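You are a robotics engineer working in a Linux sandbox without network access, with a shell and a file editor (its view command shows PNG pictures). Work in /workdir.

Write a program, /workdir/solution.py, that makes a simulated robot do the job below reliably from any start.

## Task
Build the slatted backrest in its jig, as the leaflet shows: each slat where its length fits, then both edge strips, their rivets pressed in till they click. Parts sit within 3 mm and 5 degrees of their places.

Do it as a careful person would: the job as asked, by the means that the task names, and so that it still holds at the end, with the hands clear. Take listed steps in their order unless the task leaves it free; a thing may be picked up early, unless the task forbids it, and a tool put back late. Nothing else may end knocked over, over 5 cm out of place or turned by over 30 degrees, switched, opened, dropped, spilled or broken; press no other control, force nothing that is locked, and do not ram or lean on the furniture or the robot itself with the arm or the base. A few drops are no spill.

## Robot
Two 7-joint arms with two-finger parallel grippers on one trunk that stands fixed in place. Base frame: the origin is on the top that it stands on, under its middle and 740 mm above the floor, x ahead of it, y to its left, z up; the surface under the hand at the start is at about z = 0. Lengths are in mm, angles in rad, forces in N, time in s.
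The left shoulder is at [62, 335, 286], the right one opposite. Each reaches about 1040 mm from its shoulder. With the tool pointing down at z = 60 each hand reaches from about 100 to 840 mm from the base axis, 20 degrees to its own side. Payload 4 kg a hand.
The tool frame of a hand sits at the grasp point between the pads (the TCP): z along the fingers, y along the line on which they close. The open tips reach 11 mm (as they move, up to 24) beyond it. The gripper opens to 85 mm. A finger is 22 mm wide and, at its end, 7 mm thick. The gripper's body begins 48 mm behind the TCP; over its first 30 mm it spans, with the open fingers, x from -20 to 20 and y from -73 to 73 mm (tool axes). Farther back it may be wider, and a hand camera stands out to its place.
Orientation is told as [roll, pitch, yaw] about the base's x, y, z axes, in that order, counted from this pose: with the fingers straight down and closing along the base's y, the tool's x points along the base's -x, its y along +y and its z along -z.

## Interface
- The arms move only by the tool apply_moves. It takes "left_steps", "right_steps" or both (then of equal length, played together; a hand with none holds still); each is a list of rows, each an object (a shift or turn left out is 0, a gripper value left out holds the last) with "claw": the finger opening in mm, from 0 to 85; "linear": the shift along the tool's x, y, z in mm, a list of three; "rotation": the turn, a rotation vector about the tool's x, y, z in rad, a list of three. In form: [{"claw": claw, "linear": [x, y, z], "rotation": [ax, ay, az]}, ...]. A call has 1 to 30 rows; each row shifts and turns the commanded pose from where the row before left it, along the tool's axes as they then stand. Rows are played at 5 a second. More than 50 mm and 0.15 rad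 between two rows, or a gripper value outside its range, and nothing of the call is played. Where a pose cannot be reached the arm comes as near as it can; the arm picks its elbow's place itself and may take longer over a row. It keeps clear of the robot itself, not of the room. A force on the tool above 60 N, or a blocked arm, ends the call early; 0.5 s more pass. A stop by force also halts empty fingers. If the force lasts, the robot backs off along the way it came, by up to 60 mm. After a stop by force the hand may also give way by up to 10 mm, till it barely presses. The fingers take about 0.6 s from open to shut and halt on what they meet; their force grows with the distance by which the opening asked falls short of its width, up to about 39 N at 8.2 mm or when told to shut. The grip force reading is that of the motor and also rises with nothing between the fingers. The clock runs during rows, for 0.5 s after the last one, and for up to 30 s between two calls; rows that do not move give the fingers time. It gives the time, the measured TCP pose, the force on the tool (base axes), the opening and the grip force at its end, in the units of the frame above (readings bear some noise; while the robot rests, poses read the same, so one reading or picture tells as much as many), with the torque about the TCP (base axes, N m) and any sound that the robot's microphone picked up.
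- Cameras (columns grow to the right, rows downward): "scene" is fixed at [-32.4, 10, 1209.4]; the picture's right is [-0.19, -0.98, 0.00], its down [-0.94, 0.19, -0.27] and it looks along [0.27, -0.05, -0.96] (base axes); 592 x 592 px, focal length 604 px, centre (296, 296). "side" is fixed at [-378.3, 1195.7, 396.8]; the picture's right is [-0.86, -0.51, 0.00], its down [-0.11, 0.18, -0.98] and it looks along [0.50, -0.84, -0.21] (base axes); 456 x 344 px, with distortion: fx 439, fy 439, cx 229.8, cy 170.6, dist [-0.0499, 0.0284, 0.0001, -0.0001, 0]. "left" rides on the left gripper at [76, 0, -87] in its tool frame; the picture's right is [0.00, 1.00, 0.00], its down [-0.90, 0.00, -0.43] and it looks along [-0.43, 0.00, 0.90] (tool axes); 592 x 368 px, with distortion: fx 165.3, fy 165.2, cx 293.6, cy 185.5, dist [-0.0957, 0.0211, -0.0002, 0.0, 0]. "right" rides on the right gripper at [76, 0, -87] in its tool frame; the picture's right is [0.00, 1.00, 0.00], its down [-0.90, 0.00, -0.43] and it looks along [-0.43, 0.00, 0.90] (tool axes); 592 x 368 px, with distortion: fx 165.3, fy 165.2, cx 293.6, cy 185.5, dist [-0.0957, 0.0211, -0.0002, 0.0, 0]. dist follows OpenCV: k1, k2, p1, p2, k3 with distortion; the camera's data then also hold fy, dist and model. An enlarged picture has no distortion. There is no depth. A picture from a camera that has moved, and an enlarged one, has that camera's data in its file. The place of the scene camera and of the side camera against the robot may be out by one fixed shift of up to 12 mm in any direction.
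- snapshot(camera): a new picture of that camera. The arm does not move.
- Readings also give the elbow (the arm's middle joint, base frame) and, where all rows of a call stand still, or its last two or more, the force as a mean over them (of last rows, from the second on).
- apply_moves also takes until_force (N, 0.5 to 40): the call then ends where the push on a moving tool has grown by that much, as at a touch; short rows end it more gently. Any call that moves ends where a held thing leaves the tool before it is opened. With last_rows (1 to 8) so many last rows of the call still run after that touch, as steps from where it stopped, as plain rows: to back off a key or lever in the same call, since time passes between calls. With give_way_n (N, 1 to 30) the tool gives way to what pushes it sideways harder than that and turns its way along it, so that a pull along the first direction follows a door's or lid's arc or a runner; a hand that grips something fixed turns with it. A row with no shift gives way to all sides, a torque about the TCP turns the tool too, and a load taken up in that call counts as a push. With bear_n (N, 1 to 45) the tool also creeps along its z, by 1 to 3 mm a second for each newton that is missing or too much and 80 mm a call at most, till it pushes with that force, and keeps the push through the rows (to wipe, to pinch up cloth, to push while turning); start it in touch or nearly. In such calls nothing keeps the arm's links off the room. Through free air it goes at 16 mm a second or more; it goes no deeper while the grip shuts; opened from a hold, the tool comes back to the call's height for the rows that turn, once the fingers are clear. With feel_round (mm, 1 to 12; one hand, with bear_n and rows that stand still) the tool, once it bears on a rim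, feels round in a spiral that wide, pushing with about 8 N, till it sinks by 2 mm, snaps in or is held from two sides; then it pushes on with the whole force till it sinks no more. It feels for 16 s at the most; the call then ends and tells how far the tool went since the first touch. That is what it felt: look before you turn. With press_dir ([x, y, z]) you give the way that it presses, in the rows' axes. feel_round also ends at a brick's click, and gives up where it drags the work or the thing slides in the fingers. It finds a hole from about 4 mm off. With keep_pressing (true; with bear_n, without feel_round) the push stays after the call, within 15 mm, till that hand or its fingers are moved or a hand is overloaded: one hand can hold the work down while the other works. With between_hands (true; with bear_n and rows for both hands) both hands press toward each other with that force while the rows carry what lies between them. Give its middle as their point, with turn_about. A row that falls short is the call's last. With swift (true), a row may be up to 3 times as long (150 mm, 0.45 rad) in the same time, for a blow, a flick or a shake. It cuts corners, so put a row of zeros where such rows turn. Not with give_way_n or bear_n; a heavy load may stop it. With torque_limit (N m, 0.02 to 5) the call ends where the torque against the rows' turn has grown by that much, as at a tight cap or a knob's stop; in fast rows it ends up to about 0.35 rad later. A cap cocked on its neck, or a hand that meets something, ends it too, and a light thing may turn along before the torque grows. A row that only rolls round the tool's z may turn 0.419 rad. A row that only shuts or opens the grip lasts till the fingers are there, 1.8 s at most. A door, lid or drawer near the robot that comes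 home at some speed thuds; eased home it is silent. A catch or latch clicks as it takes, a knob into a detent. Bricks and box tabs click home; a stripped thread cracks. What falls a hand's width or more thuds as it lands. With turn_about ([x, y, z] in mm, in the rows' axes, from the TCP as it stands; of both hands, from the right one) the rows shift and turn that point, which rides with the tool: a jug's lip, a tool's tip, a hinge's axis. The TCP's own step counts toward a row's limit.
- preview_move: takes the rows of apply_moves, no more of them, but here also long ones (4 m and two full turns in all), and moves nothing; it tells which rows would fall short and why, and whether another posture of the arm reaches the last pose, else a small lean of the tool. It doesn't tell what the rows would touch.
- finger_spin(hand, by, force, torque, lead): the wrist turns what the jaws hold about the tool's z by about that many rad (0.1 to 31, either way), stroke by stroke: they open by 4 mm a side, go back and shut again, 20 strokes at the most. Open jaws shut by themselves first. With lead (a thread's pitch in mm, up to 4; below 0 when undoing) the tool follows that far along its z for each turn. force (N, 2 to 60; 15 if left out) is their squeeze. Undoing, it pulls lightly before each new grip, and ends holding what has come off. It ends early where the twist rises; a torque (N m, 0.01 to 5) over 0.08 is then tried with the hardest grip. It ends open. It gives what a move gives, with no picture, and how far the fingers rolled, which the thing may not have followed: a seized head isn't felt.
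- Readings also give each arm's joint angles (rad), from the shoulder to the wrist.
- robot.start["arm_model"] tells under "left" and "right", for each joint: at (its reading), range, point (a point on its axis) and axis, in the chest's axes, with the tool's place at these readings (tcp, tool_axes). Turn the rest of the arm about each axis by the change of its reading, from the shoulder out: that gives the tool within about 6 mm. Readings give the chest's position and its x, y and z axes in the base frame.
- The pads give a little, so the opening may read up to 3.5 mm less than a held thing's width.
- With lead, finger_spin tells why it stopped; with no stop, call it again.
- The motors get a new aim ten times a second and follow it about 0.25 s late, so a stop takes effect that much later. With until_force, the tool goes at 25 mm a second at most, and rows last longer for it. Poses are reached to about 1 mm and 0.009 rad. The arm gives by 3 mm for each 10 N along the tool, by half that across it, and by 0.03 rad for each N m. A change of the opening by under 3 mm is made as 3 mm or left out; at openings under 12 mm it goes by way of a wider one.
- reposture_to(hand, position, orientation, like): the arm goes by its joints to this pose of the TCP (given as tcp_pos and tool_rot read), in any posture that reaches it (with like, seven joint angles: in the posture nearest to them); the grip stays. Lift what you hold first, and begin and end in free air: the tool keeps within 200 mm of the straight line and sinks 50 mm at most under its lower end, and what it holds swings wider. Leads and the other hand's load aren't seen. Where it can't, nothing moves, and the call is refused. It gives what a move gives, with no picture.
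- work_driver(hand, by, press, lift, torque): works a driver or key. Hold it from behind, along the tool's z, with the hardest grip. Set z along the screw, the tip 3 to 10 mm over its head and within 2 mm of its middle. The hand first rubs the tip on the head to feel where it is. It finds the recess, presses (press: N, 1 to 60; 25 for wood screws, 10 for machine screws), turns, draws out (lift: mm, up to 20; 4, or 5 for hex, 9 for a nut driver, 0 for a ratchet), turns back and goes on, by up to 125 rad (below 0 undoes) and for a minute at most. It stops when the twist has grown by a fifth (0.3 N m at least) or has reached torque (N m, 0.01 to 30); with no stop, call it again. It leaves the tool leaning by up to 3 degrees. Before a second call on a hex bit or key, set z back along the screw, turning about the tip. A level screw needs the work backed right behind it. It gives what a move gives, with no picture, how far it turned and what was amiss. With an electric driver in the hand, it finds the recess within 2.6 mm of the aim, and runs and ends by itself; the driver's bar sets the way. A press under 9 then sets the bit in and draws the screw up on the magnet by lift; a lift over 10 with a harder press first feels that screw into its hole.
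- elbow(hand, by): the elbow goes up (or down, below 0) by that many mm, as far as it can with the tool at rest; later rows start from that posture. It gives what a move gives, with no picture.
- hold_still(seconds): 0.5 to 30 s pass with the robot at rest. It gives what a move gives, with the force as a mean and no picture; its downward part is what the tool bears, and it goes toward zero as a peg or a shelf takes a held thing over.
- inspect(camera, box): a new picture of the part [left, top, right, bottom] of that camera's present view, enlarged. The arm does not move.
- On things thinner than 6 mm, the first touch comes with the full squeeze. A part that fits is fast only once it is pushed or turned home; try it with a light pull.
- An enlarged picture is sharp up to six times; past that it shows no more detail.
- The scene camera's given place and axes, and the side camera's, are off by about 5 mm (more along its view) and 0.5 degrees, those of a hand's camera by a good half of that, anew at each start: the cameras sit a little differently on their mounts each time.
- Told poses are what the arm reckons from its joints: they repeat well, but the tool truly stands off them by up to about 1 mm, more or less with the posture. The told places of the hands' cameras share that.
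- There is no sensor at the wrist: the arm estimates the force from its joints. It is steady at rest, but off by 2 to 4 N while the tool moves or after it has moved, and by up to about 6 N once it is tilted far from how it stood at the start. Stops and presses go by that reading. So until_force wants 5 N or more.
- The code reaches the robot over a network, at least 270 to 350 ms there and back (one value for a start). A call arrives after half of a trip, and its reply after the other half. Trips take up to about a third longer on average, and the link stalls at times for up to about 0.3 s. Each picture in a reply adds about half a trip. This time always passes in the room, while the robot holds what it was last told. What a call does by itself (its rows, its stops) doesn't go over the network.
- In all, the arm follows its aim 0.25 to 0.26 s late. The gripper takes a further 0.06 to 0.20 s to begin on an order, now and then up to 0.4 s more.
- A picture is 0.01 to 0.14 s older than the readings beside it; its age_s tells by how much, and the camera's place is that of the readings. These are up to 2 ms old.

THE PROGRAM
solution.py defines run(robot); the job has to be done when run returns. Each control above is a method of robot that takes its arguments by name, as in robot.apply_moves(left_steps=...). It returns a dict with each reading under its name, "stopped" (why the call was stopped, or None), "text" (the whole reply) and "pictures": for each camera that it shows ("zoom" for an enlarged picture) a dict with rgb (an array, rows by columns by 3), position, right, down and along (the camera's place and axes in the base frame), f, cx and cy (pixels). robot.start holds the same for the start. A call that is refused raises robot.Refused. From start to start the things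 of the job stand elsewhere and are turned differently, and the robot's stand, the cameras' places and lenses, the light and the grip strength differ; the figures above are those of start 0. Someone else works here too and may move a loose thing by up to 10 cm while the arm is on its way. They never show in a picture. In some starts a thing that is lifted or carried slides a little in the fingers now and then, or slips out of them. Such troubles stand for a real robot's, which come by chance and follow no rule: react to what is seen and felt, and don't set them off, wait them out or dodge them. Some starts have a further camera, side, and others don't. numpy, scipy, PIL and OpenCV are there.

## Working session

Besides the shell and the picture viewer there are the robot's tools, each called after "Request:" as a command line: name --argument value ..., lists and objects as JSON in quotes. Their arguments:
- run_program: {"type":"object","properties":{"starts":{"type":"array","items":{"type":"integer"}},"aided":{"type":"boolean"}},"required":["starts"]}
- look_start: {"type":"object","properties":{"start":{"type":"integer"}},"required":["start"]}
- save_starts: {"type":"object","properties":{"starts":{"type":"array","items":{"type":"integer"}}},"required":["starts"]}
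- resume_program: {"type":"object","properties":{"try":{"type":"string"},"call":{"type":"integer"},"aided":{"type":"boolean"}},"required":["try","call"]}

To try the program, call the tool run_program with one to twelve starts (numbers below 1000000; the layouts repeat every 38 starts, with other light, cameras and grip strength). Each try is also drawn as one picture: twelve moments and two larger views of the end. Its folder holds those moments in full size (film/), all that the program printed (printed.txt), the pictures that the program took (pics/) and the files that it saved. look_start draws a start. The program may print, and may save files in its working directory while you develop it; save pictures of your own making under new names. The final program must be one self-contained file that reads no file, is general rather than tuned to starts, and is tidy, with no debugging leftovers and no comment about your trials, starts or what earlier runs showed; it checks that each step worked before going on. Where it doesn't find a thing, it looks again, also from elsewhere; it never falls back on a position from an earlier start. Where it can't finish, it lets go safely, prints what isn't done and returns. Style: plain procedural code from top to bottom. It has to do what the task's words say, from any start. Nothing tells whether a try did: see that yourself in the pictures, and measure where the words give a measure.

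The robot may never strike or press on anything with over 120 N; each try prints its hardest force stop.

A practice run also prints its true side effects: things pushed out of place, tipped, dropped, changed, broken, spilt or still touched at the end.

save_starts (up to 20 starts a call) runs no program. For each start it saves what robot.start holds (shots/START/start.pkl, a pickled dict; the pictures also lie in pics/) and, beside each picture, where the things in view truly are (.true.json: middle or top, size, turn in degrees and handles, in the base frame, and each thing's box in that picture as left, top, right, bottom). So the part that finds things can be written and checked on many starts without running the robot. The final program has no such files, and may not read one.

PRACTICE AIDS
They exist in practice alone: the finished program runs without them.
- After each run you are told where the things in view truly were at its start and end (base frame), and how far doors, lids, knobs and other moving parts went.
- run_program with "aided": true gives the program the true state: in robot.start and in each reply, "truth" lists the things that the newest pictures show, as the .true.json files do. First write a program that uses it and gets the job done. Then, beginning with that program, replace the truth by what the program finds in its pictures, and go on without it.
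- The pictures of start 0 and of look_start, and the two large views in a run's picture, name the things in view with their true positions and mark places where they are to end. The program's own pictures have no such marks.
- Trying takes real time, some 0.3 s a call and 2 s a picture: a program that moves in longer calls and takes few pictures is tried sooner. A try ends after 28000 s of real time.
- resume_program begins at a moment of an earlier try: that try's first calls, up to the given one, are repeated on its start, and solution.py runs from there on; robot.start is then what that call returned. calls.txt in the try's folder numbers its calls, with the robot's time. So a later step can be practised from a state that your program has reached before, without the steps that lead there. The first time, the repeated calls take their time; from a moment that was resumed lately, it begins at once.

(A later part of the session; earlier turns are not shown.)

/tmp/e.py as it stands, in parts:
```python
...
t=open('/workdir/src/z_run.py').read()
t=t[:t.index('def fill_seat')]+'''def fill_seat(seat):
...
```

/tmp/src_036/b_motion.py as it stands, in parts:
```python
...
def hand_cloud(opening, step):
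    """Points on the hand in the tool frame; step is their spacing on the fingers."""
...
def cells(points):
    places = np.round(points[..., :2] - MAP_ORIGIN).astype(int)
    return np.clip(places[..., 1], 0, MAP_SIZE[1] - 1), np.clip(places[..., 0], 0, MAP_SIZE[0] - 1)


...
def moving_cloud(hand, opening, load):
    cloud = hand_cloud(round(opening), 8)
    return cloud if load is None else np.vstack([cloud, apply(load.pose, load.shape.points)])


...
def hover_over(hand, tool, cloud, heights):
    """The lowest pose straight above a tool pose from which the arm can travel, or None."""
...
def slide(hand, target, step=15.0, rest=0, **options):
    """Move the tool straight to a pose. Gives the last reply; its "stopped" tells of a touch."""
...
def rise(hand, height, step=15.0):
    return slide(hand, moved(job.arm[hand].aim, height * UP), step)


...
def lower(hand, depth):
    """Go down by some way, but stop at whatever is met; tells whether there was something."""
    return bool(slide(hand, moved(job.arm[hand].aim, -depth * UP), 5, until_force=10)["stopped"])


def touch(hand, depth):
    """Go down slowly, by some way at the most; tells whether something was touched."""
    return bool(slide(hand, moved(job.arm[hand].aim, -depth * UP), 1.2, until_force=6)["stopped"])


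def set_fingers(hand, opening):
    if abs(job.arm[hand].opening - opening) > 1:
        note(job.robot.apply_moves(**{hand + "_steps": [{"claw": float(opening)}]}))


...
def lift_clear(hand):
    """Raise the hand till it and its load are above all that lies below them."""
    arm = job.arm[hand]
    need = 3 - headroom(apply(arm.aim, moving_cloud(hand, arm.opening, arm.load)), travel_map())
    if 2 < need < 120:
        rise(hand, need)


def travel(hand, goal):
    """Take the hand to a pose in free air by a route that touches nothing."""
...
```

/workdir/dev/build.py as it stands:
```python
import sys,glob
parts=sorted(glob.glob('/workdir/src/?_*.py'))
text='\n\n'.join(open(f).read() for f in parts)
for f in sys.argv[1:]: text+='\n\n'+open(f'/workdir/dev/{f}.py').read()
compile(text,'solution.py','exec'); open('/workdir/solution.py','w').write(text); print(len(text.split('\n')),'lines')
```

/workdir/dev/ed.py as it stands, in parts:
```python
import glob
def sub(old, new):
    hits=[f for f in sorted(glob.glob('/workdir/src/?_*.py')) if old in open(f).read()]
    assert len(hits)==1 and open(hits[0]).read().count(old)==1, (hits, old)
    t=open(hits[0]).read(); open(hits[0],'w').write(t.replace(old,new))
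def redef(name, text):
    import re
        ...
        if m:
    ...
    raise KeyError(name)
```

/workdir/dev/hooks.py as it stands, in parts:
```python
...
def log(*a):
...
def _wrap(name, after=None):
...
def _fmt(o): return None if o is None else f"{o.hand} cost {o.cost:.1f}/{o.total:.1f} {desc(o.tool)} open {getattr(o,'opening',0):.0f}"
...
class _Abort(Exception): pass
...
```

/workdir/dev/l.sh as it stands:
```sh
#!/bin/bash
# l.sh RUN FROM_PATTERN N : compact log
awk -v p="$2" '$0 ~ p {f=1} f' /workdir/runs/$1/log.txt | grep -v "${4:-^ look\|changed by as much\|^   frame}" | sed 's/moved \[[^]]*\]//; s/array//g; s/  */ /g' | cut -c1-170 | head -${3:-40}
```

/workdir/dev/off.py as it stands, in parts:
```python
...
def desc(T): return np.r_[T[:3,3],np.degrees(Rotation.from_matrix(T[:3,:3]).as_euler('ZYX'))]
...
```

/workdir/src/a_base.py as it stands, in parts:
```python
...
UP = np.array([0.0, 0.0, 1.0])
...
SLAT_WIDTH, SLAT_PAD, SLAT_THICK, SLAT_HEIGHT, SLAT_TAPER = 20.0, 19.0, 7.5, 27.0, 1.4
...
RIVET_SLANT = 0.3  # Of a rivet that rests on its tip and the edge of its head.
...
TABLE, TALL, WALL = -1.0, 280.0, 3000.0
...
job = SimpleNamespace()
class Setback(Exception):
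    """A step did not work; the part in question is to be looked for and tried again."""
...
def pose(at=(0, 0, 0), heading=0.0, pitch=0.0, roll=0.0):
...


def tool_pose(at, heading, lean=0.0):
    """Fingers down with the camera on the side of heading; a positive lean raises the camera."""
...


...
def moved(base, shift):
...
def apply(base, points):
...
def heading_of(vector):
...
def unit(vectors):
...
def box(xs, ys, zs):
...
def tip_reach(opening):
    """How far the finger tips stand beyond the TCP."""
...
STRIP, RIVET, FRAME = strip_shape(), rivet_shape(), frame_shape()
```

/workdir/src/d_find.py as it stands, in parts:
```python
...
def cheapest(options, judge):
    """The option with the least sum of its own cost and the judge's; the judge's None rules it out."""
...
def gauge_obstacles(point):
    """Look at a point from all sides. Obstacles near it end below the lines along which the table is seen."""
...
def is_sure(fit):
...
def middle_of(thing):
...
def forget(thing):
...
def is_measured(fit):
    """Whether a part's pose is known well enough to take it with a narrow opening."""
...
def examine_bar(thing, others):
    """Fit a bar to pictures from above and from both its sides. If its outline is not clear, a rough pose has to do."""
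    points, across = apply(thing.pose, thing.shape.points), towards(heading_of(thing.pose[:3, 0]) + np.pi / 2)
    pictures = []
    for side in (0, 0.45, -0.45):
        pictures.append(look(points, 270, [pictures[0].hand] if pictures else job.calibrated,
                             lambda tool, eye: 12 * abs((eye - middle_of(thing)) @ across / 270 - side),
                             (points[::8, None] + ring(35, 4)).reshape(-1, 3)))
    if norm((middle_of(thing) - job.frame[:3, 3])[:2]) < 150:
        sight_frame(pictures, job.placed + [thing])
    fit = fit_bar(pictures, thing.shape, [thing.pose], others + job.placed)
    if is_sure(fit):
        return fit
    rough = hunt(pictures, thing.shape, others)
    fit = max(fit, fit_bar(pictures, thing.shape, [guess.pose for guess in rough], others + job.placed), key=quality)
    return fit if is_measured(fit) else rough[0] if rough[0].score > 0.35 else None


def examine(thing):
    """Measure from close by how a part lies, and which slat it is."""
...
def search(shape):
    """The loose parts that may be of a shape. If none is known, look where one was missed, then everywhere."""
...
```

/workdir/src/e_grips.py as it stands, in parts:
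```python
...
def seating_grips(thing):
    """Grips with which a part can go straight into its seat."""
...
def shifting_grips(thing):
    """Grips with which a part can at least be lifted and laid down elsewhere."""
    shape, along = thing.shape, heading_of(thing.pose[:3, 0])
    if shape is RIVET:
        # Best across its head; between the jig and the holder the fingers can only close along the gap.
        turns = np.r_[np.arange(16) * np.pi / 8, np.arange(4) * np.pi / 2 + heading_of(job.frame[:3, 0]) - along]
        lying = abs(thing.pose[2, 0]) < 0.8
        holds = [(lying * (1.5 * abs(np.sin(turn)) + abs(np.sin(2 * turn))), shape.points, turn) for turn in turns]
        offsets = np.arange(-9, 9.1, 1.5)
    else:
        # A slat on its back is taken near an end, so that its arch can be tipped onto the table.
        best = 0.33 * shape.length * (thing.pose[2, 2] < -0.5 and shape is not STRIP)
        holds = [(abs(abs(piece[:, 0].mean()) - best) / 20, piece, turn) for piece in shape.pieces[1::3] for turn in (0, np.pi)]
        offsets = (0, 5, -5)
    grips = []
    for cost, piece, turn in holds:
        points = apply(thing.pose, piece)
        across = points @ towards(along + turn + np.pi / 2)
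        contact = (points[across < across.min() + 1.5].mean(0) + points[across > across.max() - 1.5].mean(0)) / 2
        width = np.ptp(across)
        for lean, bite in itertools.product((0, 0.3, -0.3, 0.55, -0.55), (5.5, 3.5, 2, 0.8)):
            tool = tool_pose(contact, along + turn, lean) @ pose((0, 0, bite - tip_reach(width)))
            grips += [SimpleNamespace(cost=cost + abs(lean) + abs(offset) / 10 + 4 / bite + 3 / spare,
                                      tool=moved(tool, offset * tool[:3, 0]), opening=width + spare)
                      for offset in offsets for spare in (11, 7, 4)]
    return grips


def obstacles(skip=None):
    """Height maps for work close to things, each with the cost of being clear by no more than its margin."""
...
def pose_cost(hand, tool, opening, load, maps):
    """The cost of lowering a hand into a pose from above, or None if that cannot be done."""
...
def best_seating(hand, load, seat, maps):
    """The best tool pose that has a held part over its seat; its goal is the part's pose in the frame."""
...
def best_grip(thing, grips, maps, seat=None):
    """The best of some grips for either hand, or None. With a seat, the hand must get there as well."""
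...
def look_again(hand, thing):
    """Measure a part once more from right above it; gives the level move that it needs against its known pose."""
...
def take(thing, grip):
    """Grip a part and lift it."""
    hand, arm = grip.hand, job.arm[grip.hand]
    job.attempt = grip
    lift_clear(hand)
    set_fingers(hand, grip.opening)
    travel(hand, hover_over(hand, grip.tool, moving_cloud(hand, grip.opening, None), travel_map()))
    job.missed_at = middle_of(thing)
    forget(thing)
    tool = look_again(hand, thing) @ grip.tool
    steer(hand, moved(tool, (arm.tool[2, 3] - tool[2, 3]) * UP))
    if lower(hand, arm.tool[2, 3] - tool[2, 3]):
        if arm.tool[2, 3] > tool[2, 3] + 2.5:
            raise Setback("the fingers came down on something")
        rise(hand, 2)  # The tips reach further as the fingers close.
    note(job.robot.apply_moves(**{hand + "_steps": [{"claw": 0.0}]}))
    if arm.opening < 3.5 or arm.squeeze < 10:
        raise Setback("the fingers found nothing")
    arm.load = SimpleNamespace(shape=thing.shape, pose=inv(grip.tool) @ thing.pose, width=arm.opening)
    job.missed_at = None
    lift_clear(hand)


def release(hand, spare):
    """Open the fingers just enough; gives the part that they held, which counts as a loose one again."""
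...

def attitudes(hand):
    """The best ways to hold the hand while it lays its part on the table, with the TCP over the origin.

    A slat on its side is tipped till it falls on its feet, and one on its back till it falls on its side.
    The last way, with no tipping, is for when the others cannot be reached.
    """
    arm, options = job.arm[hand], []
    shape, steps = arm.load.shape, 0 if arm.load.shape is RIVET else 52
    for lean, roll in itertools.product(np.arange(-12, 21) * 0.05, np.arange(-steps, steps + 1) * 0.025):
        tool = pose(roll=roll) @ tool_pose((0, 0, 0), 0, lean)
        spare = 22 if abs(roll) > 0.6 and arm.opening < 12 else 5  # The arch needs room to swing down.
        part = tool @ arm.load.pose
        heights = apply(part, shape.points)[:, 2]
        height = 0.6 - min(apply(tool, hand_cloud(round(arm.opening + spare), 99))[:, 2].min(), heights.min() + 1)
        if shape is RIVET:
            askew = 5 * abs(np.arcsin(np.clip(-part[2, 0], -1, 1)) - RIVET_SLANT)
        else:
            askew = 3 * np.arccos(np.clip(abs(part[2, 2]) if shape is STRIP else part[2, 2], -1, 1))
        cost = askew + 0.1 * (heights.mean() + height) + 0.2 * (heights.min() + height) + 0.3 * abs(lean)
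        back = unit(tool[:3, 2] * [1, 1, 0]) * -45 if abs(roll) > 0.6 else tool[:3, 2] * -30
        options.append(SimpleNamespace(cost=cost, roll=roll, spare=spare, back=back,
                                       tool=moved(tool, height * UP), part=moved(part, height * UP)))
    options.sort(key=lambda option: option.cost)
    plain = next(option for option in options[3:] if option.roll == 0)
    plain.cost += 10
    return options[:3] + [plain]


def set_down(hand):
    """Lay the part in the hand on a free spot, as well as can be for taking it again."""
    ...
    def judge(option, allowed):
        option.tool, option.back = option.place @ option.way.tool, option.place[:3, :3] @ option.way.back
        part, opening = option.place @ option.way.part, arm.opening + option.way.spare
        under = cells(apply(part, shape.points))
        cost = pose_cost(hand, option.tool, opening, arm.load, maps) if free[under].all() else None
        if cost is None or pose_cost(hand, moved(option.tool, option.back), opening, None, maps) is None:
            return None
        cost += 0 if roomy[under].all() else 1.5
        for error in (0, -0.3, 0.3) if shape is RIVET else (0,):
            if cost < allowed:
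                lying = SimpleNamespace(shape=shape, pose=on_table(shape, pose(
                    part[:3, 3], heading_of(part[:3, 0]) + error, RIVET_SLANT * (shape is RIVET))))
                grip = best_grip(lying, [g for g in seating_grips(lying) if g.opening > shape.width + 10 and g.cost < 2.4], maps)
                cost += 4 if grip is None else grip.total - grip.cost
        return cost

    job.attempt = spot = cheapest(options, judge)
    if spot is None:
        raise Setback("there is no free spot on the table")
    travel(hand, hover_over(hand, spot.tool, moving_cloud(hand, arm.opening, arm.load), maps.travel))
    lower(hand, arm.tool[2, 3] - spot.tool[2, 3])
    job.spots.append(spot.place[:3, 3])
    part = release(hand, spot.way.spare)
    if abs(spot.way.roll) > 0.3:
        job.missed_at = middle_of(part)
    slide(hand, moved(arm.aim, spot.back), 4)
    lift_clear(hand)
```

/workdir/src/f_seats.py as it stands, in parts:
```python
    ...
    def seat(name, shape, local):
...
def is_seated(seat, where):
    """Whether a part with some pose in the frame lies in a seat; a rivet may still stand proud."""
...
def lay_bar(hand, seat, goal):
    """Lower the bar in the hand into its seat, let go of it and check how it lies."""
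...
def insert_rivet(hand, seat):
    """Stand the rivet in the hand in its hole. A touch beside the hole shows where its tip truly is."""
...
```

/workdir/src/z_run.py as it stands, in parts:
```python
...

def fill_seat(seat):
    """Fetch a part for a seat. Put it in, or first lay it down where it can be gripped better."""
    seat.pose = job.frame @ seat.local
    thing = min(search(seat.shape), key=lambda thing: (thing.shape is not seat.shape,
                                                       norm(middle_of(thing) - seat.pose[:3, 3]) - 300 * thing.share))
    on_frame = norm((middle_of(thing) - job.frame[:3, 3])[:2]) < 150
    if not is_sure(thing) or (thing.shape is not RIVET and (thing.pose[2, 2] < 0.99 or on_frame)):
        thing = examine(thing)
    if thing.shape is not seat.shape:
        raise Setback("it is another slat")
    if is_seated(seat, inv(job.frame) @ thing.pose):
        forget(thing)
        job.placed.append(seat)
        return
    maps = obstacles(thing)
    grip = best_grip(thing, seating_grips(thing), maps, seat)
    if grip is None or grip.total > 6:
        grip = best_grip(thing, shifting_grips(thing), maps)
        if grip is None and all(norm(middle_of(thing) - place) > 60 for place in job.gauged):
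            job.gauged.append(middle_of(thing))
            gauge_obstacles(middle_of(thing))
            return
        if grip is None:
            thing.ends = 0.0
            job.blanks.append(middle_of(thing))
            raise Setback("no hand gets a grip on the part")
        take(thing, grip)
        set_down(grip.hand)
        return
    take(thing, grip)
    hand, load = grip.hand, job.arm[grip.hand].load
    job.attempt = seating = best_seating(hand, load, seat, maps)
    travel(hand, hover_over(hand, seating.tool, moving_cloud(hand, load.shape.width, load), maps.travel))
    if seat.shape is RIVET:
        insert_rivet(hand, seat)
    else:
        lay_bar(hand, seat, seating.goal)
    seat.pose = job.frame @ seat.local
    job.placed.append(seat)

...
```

```bash
cd /workdir; cp -r src /tmp/src_037; cat > /tmp/e1.py <<'EOF'
exec(open('/workdir/dev/ed.py').read())
sub('''    return fit if is_measured(fit) else rough[0] if rough[0].score > 0.35 else None
''','''    return fit if is_measured(fit) or fit.share > 0.78 else rough[0] if rough[0].score > 0.35 else None
''')
# grips for bars that are only roughly known
sub('''        offsets = np.arange(-9, 9.1, 1.5)
    else:''','''        offsets, spares, bites = np.arange(-9, 9.1, 1.5), (11, 7, 4), (5.5, 3.5, 2, 0.8)
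    else:''')
sub('''        offsets = (0, 5, -5)
    grips = []''','''        offsets, spares, bites = (0, 5, -5), (24, 11, 7, 4), (12, 9, 5.5, 3.5, 2)
    grips, care = [], 1 if is_measured(thing) else 4''')
sub('''itertools.product((0, 0.3, -0.3, 0.55, -0.55), (5.5, 3.5, 2, 0.8)):''','''itertools.product((0, 0.3, -0.3, 0.55, -0.55), bites):''')
sub('''abs(offset) / 10 + 4 / bite + 3 / spare,''','''abs(offset) / 10 + care * (4 / bite + 3 / spare),''')
sub('''for offset in offsets for spare in (11, 7, 4)]''','''for offset in offsets for spare in spares]''')
sub('''    tool = look_again(hand, thing) @ grip.tool
''','''    tool = look_again(hand, thing) @ grip.tool if is_measured(thing) else grip.tool
''')
redef('attitudes','''
def attitudes(hand):
    """The best ways to hold the hand while it lays its part on the table, with the TCP over the origin.

    A slat on its back is tipped, if that can be reached, so that it falls on its side.
    """
    arm, ways = job.arm[hand], []
    shape = arm.load.shape
    on_back = shape.colour == "slat" and arm.load.pose[2, 2] > 0.7
    for roll in (0, 0.9, -0.9) if on_back else (0,):
        options = []
        for lean in np.arange(-12, 21) * 0.05:
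            tool = pose(roll=roll) @ tool_pose((0, 0, 0), 0, lean)
            part = tool @ arm.load.pose
            heights = apply(part, shape.points)[:, 2]
            height = 0.6 - min(apply(tool, hand_cloud(round(arm.opening + 5), 99))[:, 2].min(), heights.min() + 1)
            askew = 5 * abs(np.arcsin(np.clip(-part[2, 0], -1, 1)) - RIVET_SLANT * (shape is RIVET))
            cost = askew + 0.1 * (heights.mean() + height) + 0.2 * (heights.min() + height) + 0.3 * abs(lean)
            back = unit(tool[:3, 2] * [1, 1, 0]) * -45 if roll else tool[:3, 2] * -30
            options.append(SimpleNamespace(cost=cost + 10 * (on_back and not roll), back=back,
                                           tool=moved(tool, height * UP), part=moved(part, height * UP)))
        ways += sorted(options, key=lambda option: option.cost)[:3 if shape is RIVET else 1]
    return ways
''')
sub('''arm.opening + option.way.spare''','''arm.opening + 5''')
sub('''    part = release(hand, spot.way.spare)
    if abs(spot.way.roll) > 0.3:
        job.missed_at = middle_of(part)
    slide(hand, moved(arm.aim, spot.back), 4)
    lift_clear(hand)
''','''    part = release(hand, 5)
    if shape is not RIVET and part.pose[2, 2] < 0.9:
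        job.missed_at = middle_of(part)
    slide(hand, moved(arm.aim, spot.back), 4)
    lift_clear(hand)


def tip_over(thing, maps):
    """Roll a bar from its side onto its lower face with the shut finger tips. Tells whether there was room for it."""
    shape, ahead = thing.shape, -unit(thing.pose[:3, 2] * [1, 1, 0])
    swept = apply(thing.pose, shape.points) + np.array([0, 10, 20, 30])[:, None, None] * ahead
    if abs(thing.pose[2, 1]) < 0.99 or swept[..., 2].min() > 3 or maps.near[0][1][cells(swept)].max() > TABLE:
        return False
    # The tips press on the rear upper edge of an end and lead it round the front lower one.
    radius, first = np.hypot(shape.width, SLAT_THICK), -np.arctan2(SLAT_THICK, shape.width)
    arc = [radius * (np.sin(angle) * ahead + np.cos(angle) * UP) for angle in first + np.linspace(0, np.pi / 2, 7)]
    options = []
    for end, turn in itertools.product((-1, 1), np.arange(4) * np.pi / 2):
        edge_at = apply(thing.pose, [end * (shape.length / 2 - 9), 0, SLAT_THICK]) * [1, 1, 0] + shape.width * UP
        tool = tool_pose(edge_at, heading_of(ahead) + turn) @ pose((0, 0, -tip_reach(0)))
        options += [SimpleNamespace(cost=2 * abs(np.sin(turn)), hand=hand, tool=tool) for hand in job.calibrated]

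    def judge(option, allowed):
        costs = [pose_cost(option.hand, moved(option.tool, point - arc[0]), 0, None, maps) for point in arc[::3]]
        return None if None in costs else max(costs)

    job.attempt = push = cheapest(options, judge)
    if push is None:
        return False
    hand, arm = push.hand, job.arm[push.hand]
    lift_clear(hand)
    set_fingers(hand, 0)
    travel(hand, hover_over(hand, push.tool, moving_cloud(hand, 0, None), obstacles().travel))
    job.missed_at = middle_of(thing)
    forget(thing)
    lower(hand, arm.tool[2, 3] - push.tool[2, 3] - 4)
    if not touch(hand, 9):
        raise Setback("the part does not lie where it was seen")
    start = arm.aim
    for point in arc[1:]:
        slide(hand, moved(start, point - arc[0]), 1.5)
    rise(hand, 30, 6)
    lift_clear(hand)
    return True
''')
redef('fill_seat','''
def fill_seat(seat):
    """Fetch a part for a seat. Put it in, or first bring it into a better position."""
    seat.pose = job.frame @ seat.local
    thing = min(search(seat.shape), key=lambda thing: (thing.shape is not seat.shape,
                                                       norm(middle_of(thing) - seat.pose[:3, 3]) - 300 * thing.share))
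    on_frame = norm((middle_of(thing) - job.frame[:3, 3])[:2]) < 150
    if not is_sure(thing) or (thing.shape is not RIVET and (thing.pose[2, 2] < 0.99 or on_frame)):
        thing = examine(thing)
    if thing.shape is not seat.shape and is_measured(thing):
        job.blanks.append(middle_of(thing))
        raise Setback("it is another slat")
    if thing.shape is seat.shape and thing.share > 0.6 and is_seated(seat, inv(job.frame) @ thing.pose):
        forget(thing)
        job.placed.append(seat)
        return
    maps = obstacles(thing)
    grip = best_grip(thing, seating_grips(thing), maps, seat) if is_measured(thing) else None
    if grip is None or grip.total > 6:
        reposition(thing, maps)
        return
    take(thing, grip)
    hand, load = grip.hand, job.arm[grip.hand].load
    job.attempt = seating = best_seating(hand, load, seat, maps)
    travel(hand, hover_over(hand, seating.tool, moving_cloud(hand, load.shape.width, load), maps.travel))
    if seat.shape is RIVET:
        insert_rivet(hand, seat)
    else:
        lay_bar(hand, seat, seating.goal)
    seat.pose = job.frame @ seat.local
    job.placed.append(seat)
''')
sub('''def fill_seat(seat):''','''def reposition(thing, maps):
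    """Tip a part over or move it, so that it can be gripped for its seat."""
    if thing.shape is not RIVET and is_measured(thing) and tip_over(thing, maps):
        return
    grip = best_grip(thing, shifting_grips(thing), maps)
    if grip is not None:
        take(thing, grip)
        set_down(grip.hand)
    elif all(norm(middle_of(thing) - place) > 60 for place in job.gauged):
        job.gauged.append(middle_of(thing))
        gauge_obstacles(middle_of(thing))
    else:
        thing.ends = 0.0
        job.blanks.append(middle_of(thing))
        raise Setback("no hand gets a grip on the part")


def fill_seat(seat):''')
EOF
python /tmp/e1.py; python dev/build.py; ls runs/033_start41 | grep job; ls runs | tail -20
```

```text
1973 lines
job0037.pkl
job0066.pkl
job0128.pkl
job0158.pkl
job0188.pkl
job0224.pkl
job0257.pkl
job0294.pkl
job0302.pkl
job0340.pkl
job0352.pkl
job0420.pkl
job0428.pkl
job0449.pkl
job0466.pkl
job0485.pkl
job0504.pkl
job0522.pkl
job0531.pkl
job0555.pkl
job0577.pkl
job0631.pkl
job0665.pkl
job0684.pkl
job0718.pkl
job0735.pkl
job0751.pkl
job0768.pkl
job0802.pkl
job0831.pkl
job0863.pkl
job0874.pkl
job0885.pkl
job0895.pkl
job0910.pkl
028_start9
029_start9
030_start9
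031_start0
032_start14
033_start40
033_start41
033_start42
033_start43
033_start44
033_start45
033_start46
033_start47
033_start48
033_start49
033_start50
033_start54
034_start54
035_start0
036_start42
```

```bash
cd /workdir; cat > dev/x8.py <<'EOF'
# test only: lay slats on their side or back first, then let the program deal with them
_fill8 = fill_seat; _done8 = set()
def fill_seat(seat):
    k = int(seat.name[-1])
    if seat.name.startswith('strip') or k > 4: raise _Abort()
    if seat.name not in _done8:
        _done8.add(seat.name)
        thing = [t for t in search(seat.shape) if t.shape is seat.shape][0]
        maps = obstacles(thing); grip = best_grip(thing, shifting_grips(thing), maps); take(thing, grip)
        arm = job.arm[grip.hand]
        global attitudes
        old = attitudes
        def rolled(hand):
            ways = []
            for roll in (0.75, -0.75):
                tool = pose(roll=roll) @ tool_pose((0, 0, 0), 0, 0); part = tool @ arm.load.pose
                hs = apply(part, thing.shape.points)[:, 2]
                h = 0.6 - min(apply(tool, hand_cloud(round(arm.opening + 5), 99))[:, 2].min(), hs.min() + 1)
                ways.append(SimpleNamespace(cost=0, back=unit(tool[:3, 2] * [1, 1, 0]) * -55, tool=moved(tool, h * UP), part=moved(part, h * UP)))
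            return ways
        attitudes = rolled
        try: set_down(grip.hand)
        finally: attitudes = old
        thing = examine([t for t in search(seat.shape) if t.shape is seat.shape][0]); print(seat.name, 'laid', desc(thing.pose))
        if k % 2 == 0 and abs(thing.pose[2, 1]) > 0.9:
            fake = SimpleNamespace(shape=SimpleNamespace(points=box((-9, 9), (-10, 10), (0, 7.5)), length=18, width=20), pose=thing.pose @ pose((0, 0, 27), roll=np.pi))
            print('reverse', tip_over(fake, obstacles(thing))); forget(thing)
    _fill8(seat)
_wrap('tip_over', lambda r, t, x, m: log('tipped', r, desc(x.pose), _fmt(job.attempt) if r else '', 't', job.now))
EOF
python dev/resume.py 033_start41 37; python dev/build.py hooks _state x8
```

```text
9318 bytes; placed []
2131 lines
```

Request:
resume_program --try "033_start41" --call 37

```text
start 41: the program ran to its end; ended at 1265 s after 435 calls; force stops 0; side effects: none; picture: runs/037_start41/film.png
truly, at the start (base frame, mm): back slat middle [356.0, 210.0, 14.0], turned 0.0 degrees; back slat middle [323.0, 247.0, 14.0], turned 0.0 degrees; back slat middle [310.0, 299.0, 14.0], turned 7.0 degrees; back slat middle [409.0, 360.0, 14.0], turned -3.0 degrees; back slat middle [369.0, -288.0, 14.0], turned 3.0 degrees; back slat middle [300.0, -340.0, 14.0], turned -175.0 degrees; back slat middle [357.0, -402.0, 14.0], turned 2.0 degrees; edge strip middle [398.0, 439.0, 4.0], turned -97.0 degrees; edge strip middle [490.0, -471.0, 4.0], turned 85.0 degrees; push rivet middle [234.0, -537.0, 8.0], turned 143.0 degrees; push rivet middle [124.0, -170.0, 8.0], turned -136.0 degrees; push rivet middle [154.0, -224.0, 8.0], turned -163.0 degrees; push rivet middle [461.0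, -214.0, 8.0], turned -53.0 degrees; backrest frame middle [361.0, -15.0, 19.0], turned -90.0 degrees; leaflet middle [662.0, 16.0, 133.0], turned -91.0 degrees
truly, at the end (base frame, mm): back slat middle [356.0, 210.0, 14.0], turned 0.0 degrees; back slat middle [323.0, 247.0, 14.0], turned 0.0 degrees; back slat middle [310.0, 299.0, 14.0], turned 7.0 degrees; back slat middle [409.0, 360.0, 14.0], turned -3.0 degrees; back slat middle [631.0, 479.0, 14.0], turned -120.0 degrees; back slat middle [300.0, -340.0, 14.0], turned -175.0 degrees; back slat middle [357.0, -402.0, 14.0], turned 2.0 degrees; edge strip middle [398.0, 439.0, 4.0], turned -97.0 degrees; edge strip middle [490.0, -471.0, 4.0], turned 85.0 degrees; push rivet middle [234.0, -537.0, 8.0], turned 143.0 degrees; push rivet middle [124.0, -170.0, 8.0], turned -136.0 degrees; push rivet middle [65.0, -274.0, 8.0], turned 27.0 degrees; push rivet middle [461.0, -214.0, 8.0], turned -53.0 degrees; cross screwdriver middle [500.0, 627.0, 101.0], turned -90.0 degrees; arm pad middle [326.0, 520.0, 14.0], turned -90.0 degrees; electric cross screwdriver middle [500.0, 712.0, 159.0], turned -90.0 degrees
truly, parts that move: way bar (green end pushed in: it drives in; red: o slides from -5 (shut) to 5 (open) mm: 5 at the start, 5 to 5 on the way, 5 at the end; electric cross screwdriver shaft turns from 0 (shut) to 360 (open) degrees: 0 at the start, 0 to 0 on the way, 0 at the end
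slat 1 laid [ 607.02 -312.05   10.3   150.75    0.    -90.  ]
The backrest is not finished (slat 1: the part does not lie where it was seen). Not done: slat 1, slat 2, slat 3, slat 4, slat 5, slat 6, slat 7, strip 1, strip 2, rivet 1, rivet 2, rivet 3, rivet 4.
events slat 1: slipped; slat 1: does not lie where it was seen clicks 0 1076 s real 241 cpu
```

```bash
cd /workdir; dev/l.sh 037_start41 '==' 150 '^   frame\|changed by as much\|^    fit'
```

```text
== slat 1 pic 23 call 63 t 183.9
 look right pic 23 [ 570.6 -395.4 193.6 67.3 0.11 180. ] [-0.14 0.58 0.02 1.43 -0.01 1.13 -1.29] cpu 0.3 t 193.4
 look right pic 24 [ 480.1 -444.3 174.7 45.13 -17.19 179.77] [-0.48 0.39 0.01 1.89 0.39 0.8 -1.52] cpu 0.2 t 196.3
 look right pic 25 [ 648. -329.7 219.1 67.53 16.9 -179.77] [ 0.13 0.85 -0. 0.86 -0.25 1.58 -1.03] cpu 0.2 t 200.6
examined slat0 [ 605.42 -311.07 8.9 150.42 1.06 -87.96] 0.50/0.00 cpu 7.1
took slat0 right cost 2.7/2.7 [ 587.14 -327.1 24.93 -29.58 0. 180. ] open 32 width 7.6 37.5 t 225.2
 plan right [([ 272., -171., 90., 8., 0., 180.]), ([165., 20., 67., 90., 0., 180.])] 0.3
set down right cost 3.5/3.5 [165. 20. 27.72 90. 0. 180. ] open 0 [141.95 27.84 12.09 -90.07 1.17 -87.96] cpu 2.0 t 241.1
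== slat 1 pic 26 call 85 t 241.1
 look right pic 26 [155.8 -48.4 313.5 89.82 -0.17 180. ] [ 1.16 -0.01 0.08 1.85 0. 1.3 -0.33] cpu 0.3 t 244.7
 look right pic 27 [ 307.2 -42.6 313.1 67.53 -0.17 -179.83] [ 0.84 0.18 0.01 1.64 0. 1.32 -0.32] cpu 0.2 t 247.4
 part slat3 [ 357.54 210.72 0.3 -179.99 0. 0. ] 0.83 0.97
 part slat2 [ 356.98 -402.61 0.3 1.26 0. 0. ] 1.0 1.0
 part slat5 [ 301.91 -339.81 0.3 4.7 0. 0. ] 0.87 0.97
 part strip [ 491.19 -472.92 0.3 174.95 0. 0. ] 0.99 0.98
 part slat6 [324.26 248.14 0.3 0.46 0. 0. ] 0.86 0.97
 part slat1 [311.05 300.69 0.3 7.19 0. 0. ] 0.97 1.0
 part slat4 [410.76 360.98 0.3 177.3 0. 0. ] 0.78 0.97
 part strip [399.65 440.61 0.3 172.89 0. 0. ] 0.98 1.0
 part rivet [ 124.38 -176.52 6.95 47.49 0. 0. ] 0.5 0.0
 part rivet [ 473.31 -211.8 6.95 170.05 0. 0. ] 0.49 0.0
 part rivet [ 228.12 -542.68 6.95 17.65 0. 0. ] 0.5 0.0
 look right pic 28 [ 223.7 -3.5 196.5 157.31 0. -179.94] [ 1.06 0.27 0.05 1.93 -0.02 0.94 -1.63] cpu 0.2 t 256.4
 plan right [([ 118., -108., 248., 180., 17., 180.]), ([ 118., -108., 223., 180., 17., 180.])] 0.1
 look right pic 29 [ 118.4 -107.7 223.2 179.89 17.3 -179.89] [ 1.64 -0.06 0.07 2.27 -0.35 1.01 -1.23] cpu 0.3 t 261.0
 plan right [([ 118., -108., 248., 180., 17., -180.]), ([319., 8., 178., 157., -17., 180.])] 0.1
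 look right pic 30 [318.5 8.1 178.3 157.6 -17.3 179.89] [ 0.72 0.5 -0.01 1.69 0.3 1.11 -2.19] cpu 0.3 t 266.8
examined slat0 [139.79 27.86 9.8 91.83 0.42 92.88] 0.50/0.00 cpu 6.3
took slat0 right cost 2.7/2.7 [162.48 36.55 23.94 91.83 0. 180. ] open 33 width 7.6 38.3 t 288.5
set down right cost 2.6/4.1 [165. 90. 25.21 90. 0. 180. ] open 0 [142.04 82.21 11.03 89.82 0.42 92.82] cpu 1.7 t 299.2
== slat 1 pic 31 call 109 t 299.2
 look right pic 31 [126.6 12. 313.1 67.7 0.11 180. ] [ 1.39 0.11 -0.01 1.73 0. 1.31 0.19] cpu 0.3 t 302.5
 look right pic 32 [ 27.7 133.8 312.8 89.93 0.4 180. ] [ 1.65 0.38 -0.02 1.36 0.01 1.41 0.06] cpu 0.3 t 305.3
 part slat1 [316.47 301.25 0.3 6.78 0. 0. ] 0.96 0.94
 part slat6 [328.15 247.94 0.3 0.16 0. 0. ] 1.0 0.94
 part slat3 [360.47 209.9 0.3 -0.26 0. 0. ] 1.0 1.0
 part slat5 [ 301.91 -339.81 0.3 4.7 0. 0. ] 0.87 0.97
 part slat2 [ 356.98 -402.61 0.3 1.26 0. 0. ] 1.0 1.0
 part strip [ 491.19 -472.92 0.3 174.95 0. 0. ] 0.99 0.98
 part slat4 [410.76 360.98 0.3 177.3 0. 0. ] 0.78 0.97
 part strip [399.65 440.61 0.3 172.89 0. 0. ] 0.98 1.0
 part rivet [ 458.3 -210.22 6.95 3.82 0. 0. ] 0.49 0.0
 part rivet [ 228.12 -542.68 6.95 17.65 0. 0. ] 0.5 0.0
 look right pic 33 [ 227.3 53.3 190.7 157.31 0. -179.89] [ 1.1 0.39 0.07 1.78 -0.03 0.98 -1.56] cpu 0.3 t 315.1
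 look right pic 34 [167.1 53.9 190.6 157.31 0.11 180. ] [ 1.25 0.35 0.05 1.84 -0.02 0.95 -1.43] cpu 0.3 t 317.2
 look right pic 35 [ 312.5 50. 171.7 135.19 -17.42 -179.89] [ 0.77 0.49 0.02 1.73 0.36 0.96 -1.8 ] cpu 0.3 t 320.2
examined slat0 [142.12 83.37 9.87 87.13 0.06 90.15] 0.50/0.00 cpu 6.7
took slat0 right cost 2.7/2.7 [165.47 90.18 25.17 87.13 0. 180. ] open 32 width 7.6 38.4 t 344.6
set down right cost 3.9/3.9 [165. 20. 25.04 90. 0. 180. ] open 0 [141.9 11.87 9.98 89.82 -0.17 90.15] cpu 1.7 t 355.2
== slat 1 pic 36 call 134 t 355.2
 look right pic 36 [184.7 -58.7 313.5 112.22 -0.29 179.89] [ 1.12 -0.01 0.01 1.85 0. 1.3 -0.83] cpu 0.3 t 358.8
 look right pic 37 [ 81.6 -169.1 312.8 135.02 -0.29 180. ] [ 1.46 -0.36 -0.02 2.11 -0. 1.38 -0.92] cpu 0.2 t 361.5
 part slat3 [359.08 209.81 0.3 179.73 0. 0. ] 0.88 0.84
 part slat6 [326.91 247.27 0.3 0.11 0. 0. ] 0.82 0.76
 part slat1 [316.47 301.25 0.3 6.78 0. 0. ] 0.96 0.94
 part slat5 [ 301.91 -339.81 0.3 4.7 0. 0. ] 0.87 0.97
 part slat2 [ 356.98 -402.61 0.3 1.26 0. 0. ] 1.0 1.0
 part strip [ 491.19 -472.92 0.3 174.95 0. 0. ] 0.99 0.98
 part slat4 [410.76 360.98 0.3 177.3 0. 0. ] 0.78 0.97
 part strip [399.65 440.61 0.3 172.89 0. 0. ] 0.98 1.0
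 part rivet [ 129.35 -177.11 6.95 137.17 0. 0. ] 0.5 0.0
 part rivet [ 151.21 -222.84 6.95 92.79 0. 0. ] 0.5 0.0
 part rivet [ 461.88 -213.3 6.95 22.36 0. 0. ] 0.49 0.0
 part rivet [ 228.12 -542.68 6.95 17.65 0. 0. ] 0.5 0.0
 look right pic 38 [ 227.3 -15.3 192.9 157.2 0.11 -179.89] [ 1.08 0.26 0. 1.97 -0.01 0.92 -1.66] cpu 0.2 t 369.7
 plan right [([ 94., -149., 203., 157., 0., 180.]), ([ 94., -149., 193., 157., 0., 180.])] 0.1
 look right pic 39 [ 93.8 -149.1 192.4 157.2 0.11 180. ] [ 1.34 -0.14 0.03 2.4 0. 0.88 -1.37] cpu 0.3 t 373.6
 plan right [([ 203., -107., 220., 147., 0., 180.]), ([312., -19., 174., 135., -17., 180.])] 0.1
 look right pic 40 [ 312.3 -19.2 173.8 134.97 -17.13 -179.83] [ 0.67 0.4 -0.02 1.88 0.38 0.94 -1.94] cpu 0.3 t 378.6
examined slat0 [141.53 11.94 11.56 86.7 1.04 91.83] 0.50/0.00 cpu 7.2
took slat0 right cost 2.7/2.7 [164.92 18.56 26.04 86.7 0. 180. ] open 32 width 7.6 37.6 t 404.9
set down right cost 4.3/4.3 [165. 90. 26.4 90. 0. 180. ] open 0 [141.81 81.82 12.92 89.82 1.04 91.83] cpu 1.7 t 415.9
== slat 1 pic 41 call 162 t 415.9
 look right pic 41 [125.4 11.8 313. 67.41 0.11 179.89] [ 1.37 0.11 0.01 1.73 -0. 1.31 0.2 ] cpu 0.3 t 419.1
 look right pic 42 [ 27.6 133.5 312.3 89.99 0.11 179.83] [ 1.65 0.38 -0.01 1.37 0. 1.4 0.07] cpu 0.3 t 421.8
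 part slat1 [316.49 301.01 0.3 6.78 0. 0. ] 0.96 1.0
 part slat6 [328.71 247.74 0.3 0.13 0. 0. ] 1.0 0.94
 part slat3 [360.35 209.7 0.3 179.72 0. 0. ] 0.98 0.74
 part slat5 [ 301.91 -339.81 0.3 4.7 0. 0. ] 0.87 0.97
 part slat2 [ 356.98 -402.61 0.3 1.26 0. 0. ] 1.0 1.0
 part strip [ 491.19 -472.92 0.3 174.95 0. 0. ] 0.99 0.98
 part slat4 [410.76 360.98 0.3 177.3 0. 0. ] 0.78 0.97
 part strip [399.65 440.61 0.3 172.89 0. 0. ] 0.98 1.0
 part rivet [ 457.26 -211.19 6.95 3.35 0. 0. ] 0.49 0.0
 part rivet [ 228.12 -542.68 6.95 17.65 0. 0. ] 0.5 0.0
 look right pic 43 [ 226.6 54.7 192.5 157.6 0. -179.77] [ 1.1 0.39 0.07 1.77 -0.04 0.99 -1.56] cpu 0.3 t 431.5
 look right pic 44 [ 167.3 54.6 192.1 157.6 0.11 -179.77] [ 1.26 0.35 0.05 1.83 -0.02 0.96 -1.43] cpu 0.3 t 433.7
 look right pic 45 [ 310.8 51.1 173.7 135.08 -17.13 -179.89] [ 0.77 0.49 0.02 1.73 0.36 0.96 -1.78] cpu 0.3 t 436.7
examined slat0 [141.51 84.75 10.48 87.82 -0.18 91.1 ] 0.50/0.00 cpu 7.1
took slat0 right cost 2.7/2.7 [164.77 91.84 25.43 87.82 0. 180. ] open 32 width 7.6 37.9 t 457.2
set down right cost 2.5/4.5 [165. -50. 25.12 90. 0. 180. ] open 0 [141.89 -58.51 10.52 89.99 -0.01 91.21] cpu 1.5 t 468.3
== slat 1 pic 46 call 183 t 468.3
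 look right pic 46 [ 184.5 -128.9 313.4 112.51 0.11 180. ] [ 0.99 -0.16 0.02 1.98 0. 1.32 -0.95] cpu 0.2 t 472.3
 look right pic 47 [ 336. -134.2 313. 89.87 -0.11 -179.71] [ 0.59 0.09 0.02 1.75 0. 1.31 -0.96] cpu 0.2 t 475.3
 part slat3 [360.35 209.7 0.3 179.72 0. 0. ] 0.98 0.74
 part slat1 [316.49 301.01 0.3 6.78 0. 0. ] 0.96 1.0
 part slat6 [328.71 247.74 0.3 0.13 0. 0. ] 1.0 0.94
 part slat5 [ 301.91 -339.81 0.3 4.7 0. 0. ] 0.87 0.97
 part slat2 [ 356.98 -402.61 0.3 1.26 0. 0. ] 1.0 1.0
 part strip [ 491.19 -472.92 0.3 174.95 0. 0. ] 0.99 0.98
 part slat4 [410.76 360.98 0.3 177.3 0. 0. ] 0.78 0.97
 part strip [399.65 440.61 0.3 172.89 0. 0. ] 0.98 1.0
 part rivet [ 135.14 -175.66 6.95 166.33 0. 0. ] 0.44 0.0
 part rivet [ 146.15 -219.91 6.95 22.81 0. 0. ] 0.5 0.0
 part rivet [ 464.07 -214.66 11.74 51.89 0. 0. ] 0.5 0.0
 part rivet [ 148.42 -153.02 6.95 65.73 0. 0. ] 0.37 0.0
 part rivet [ 228.12 -542.68 6.95 17.65 0. 0. ] 0.5 0.0
 look right pic 48 [ 225.6 -89.1 195.6 157.48 0.11 -179.71] [ 0.94 0.12 0.03 2.13 -0.01 0.89 -1.77] cpu 0.2 t 482.8
 look right pic 49 [ 112.7 -156.4 222.5 -157.48 17.19 -179.89] [ 1.75 -0.29 0.03 2.44 -0.35 0.97 -1.56] cpu 0.2 t 486.5
 look right pic 50 [ 321.1 -78.9 176.6 157.6 -17.42 -179.83] [ 0.54 0.41 0.02 1.85 0.27 1.08 -2.34] cpu 0.3 t 491.4
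examined slat0 [141.24 -57.74 8.85 87.11 -0.04 92.69] 0.50/0.00 cpu 6.9
took slat0 left cost 3.8/3.8 [ 164.57 -50.94 26.63 -92.89 0. -180. ] open 33 width 7.6 37.4 t 523.8
 plan left [([480., 330., 90., -90., 0., 180.]), ([ 585., 330., 68., -150., 0., -180.])] 0.1
set down left cost 4.6/6.4 [ 585. 330. 28.64 -150. 0. -180. ] open 0 [566.52 346.04 10.78 30.19 0.07 92.8 ] cpu 1.8 t 541.7
== slat 1 pic 51 call 210 t 541.7
 look left pic 51 [ 602.3 404.9 313.3 -112.68 0.17 -179.89] [ 0.12 0.58 0.04 1.03 -0.02 1.52 2.12] cpu 0.3 t 545.0
 look left pic 52 [ 474.8 531.9 312.8 -112.68 0.17 -179.77] [ 0.44 0.36 0.02 1.39 -0.01 1.39 2.43] cpu 0.2 t 547.9
 part slat4 [410.59 360.96 0.3 177.31 0. 0. ] 1.0 1.0
 part strip [399.15 439.7 0.3 172.9 0. 0. ] 0.92 1.0
 part slat1 [316.49 301.01 0.3 6.78 0. 0. ] 0.96 1.0
 part slat6 [328.71 247.74 0.3 0.13 0. 0. ] 1.0 0.94
 part slat3 [360.35 209.7 0.3 179.72 0. 0. ] 0.98 0.74
 part slat5 [ 301.91 -339.81 0.3 4.7 0. 0. ] 0.87 0.97
 part slat2 [ 356.98 -402.61 0.3 1.26 0. 0. ] 1.0 1.0
 part strip [ 491.19 -472.92 0.3 174.95 0. 0. ] 0.99 0.98
 part rivet [ 135.14 -175.66 6.95 166.33 0. 0. ] 0.44 0.0
 part rivet [ 146.15 -219.91 6.95 22.81 0. 0. ] 0.5 0.0
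 part rivet [ 464.07 -214.66 11.74 51.89 0. 0. ] 0.5 0.0
 part rivet [ 148.42 -153.02 6.95 65.73 0. 0. ] 0.37 0.0
 part rivet [ 228.12 -542.68 6.95 17.65 0. 0. ] 0.5 0.0
 look left pic 53 [572.4 409.7 194. -90.22 -0.17 179.89] [ 0.15 0.59 0.02 1.42 -0.02 1.14 1.75] cpu 0.2 t 555.5
 look left pic 54 [487.1 321.2 220.6 89.82 17.19 179.71] [ 0.18 0.39 0.02 1.7 -0.34 1.12 -1.21] cpu 0.3 t 565.8
 look left pic 55 [ 502.9 282.2 220.6 -44.78 17.02 -179.89] [-0.2 0.58 -0.02 1.39 0.17 1.43 0.52] cpu 0.3 t 572.5
examined slat0 [566.75 347.26 11.23 27.2 0.28 90.7 ] 0.50/0.00 cpu 7.2
 plan left [([471., 246., 220., -12., 0., 180.]), ([584., 330., 62., 27., 0., 180.])] 0.1
took slat0 left cost 2.7/2.7 [584.33 330.47 26.27 27.2 0. 180. ] open 32 width 7.6 37.6 t 592.8
set down left cost 5.0/6.5 [ 585. 505. 25.29 -120. 0. 180. ] open 0 [ 608.87 500.03 11.06 -120.18 0.28 90.7 ] cpu 1.6 t 611.0
== slat 1 pic 56 call 232 t 611.0
 plan left [([ 585., 505., 143., -120., -0., -180.]), ([579., 550., 294., -67., -17., 180.])] 0.1
 look left pic 56 [ 579.7 549.9 294.6 -67.53 -16.96 -179.83] [ 0.56 0.66 0. 1. -0.29 1.53 1.76] cpu 0.3 t 615.9
 look left pic 57 [ 470.1 455.5 312.9 -89.82 0. -179.89] [ 0.34 0.29 -0.05 1.49 0.01 1.36 1.85] cpu 0.2 t 618.9
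 part slat4 [410.52 361.28 0.3 177.29 0. 0. ] 0.93 0.97
 part strip [399.25 441.08 0.3 173.02 0. 0. ] 0.9 0.98
 part slat1 [316.49 301.01 0.3 6.78 0. 0. ] 0.96 1.0
 part slat6 [328.71 247.74 0.3 0.13 0. 0. ] 1.0 0.94
 part slat3 [360.35 209.7 0.3 179.72 0. 0. ] 0.98 0.74
 part slat5 [ 301.91 -339.81 0.3 4.7 0. 0. ] 0.87 0.97
 part slat2 [ 356.98 -402.61 0.3 1.26 0. 0. ] 1.0 1.0
 part strip [ 491.19 -472.92 0.3 174.95 0. 0. ] 0.99 0.98
 part rivet [ 135.14 -175.66 6.95 166.33 0. 0. ] 0.44 0.0
```

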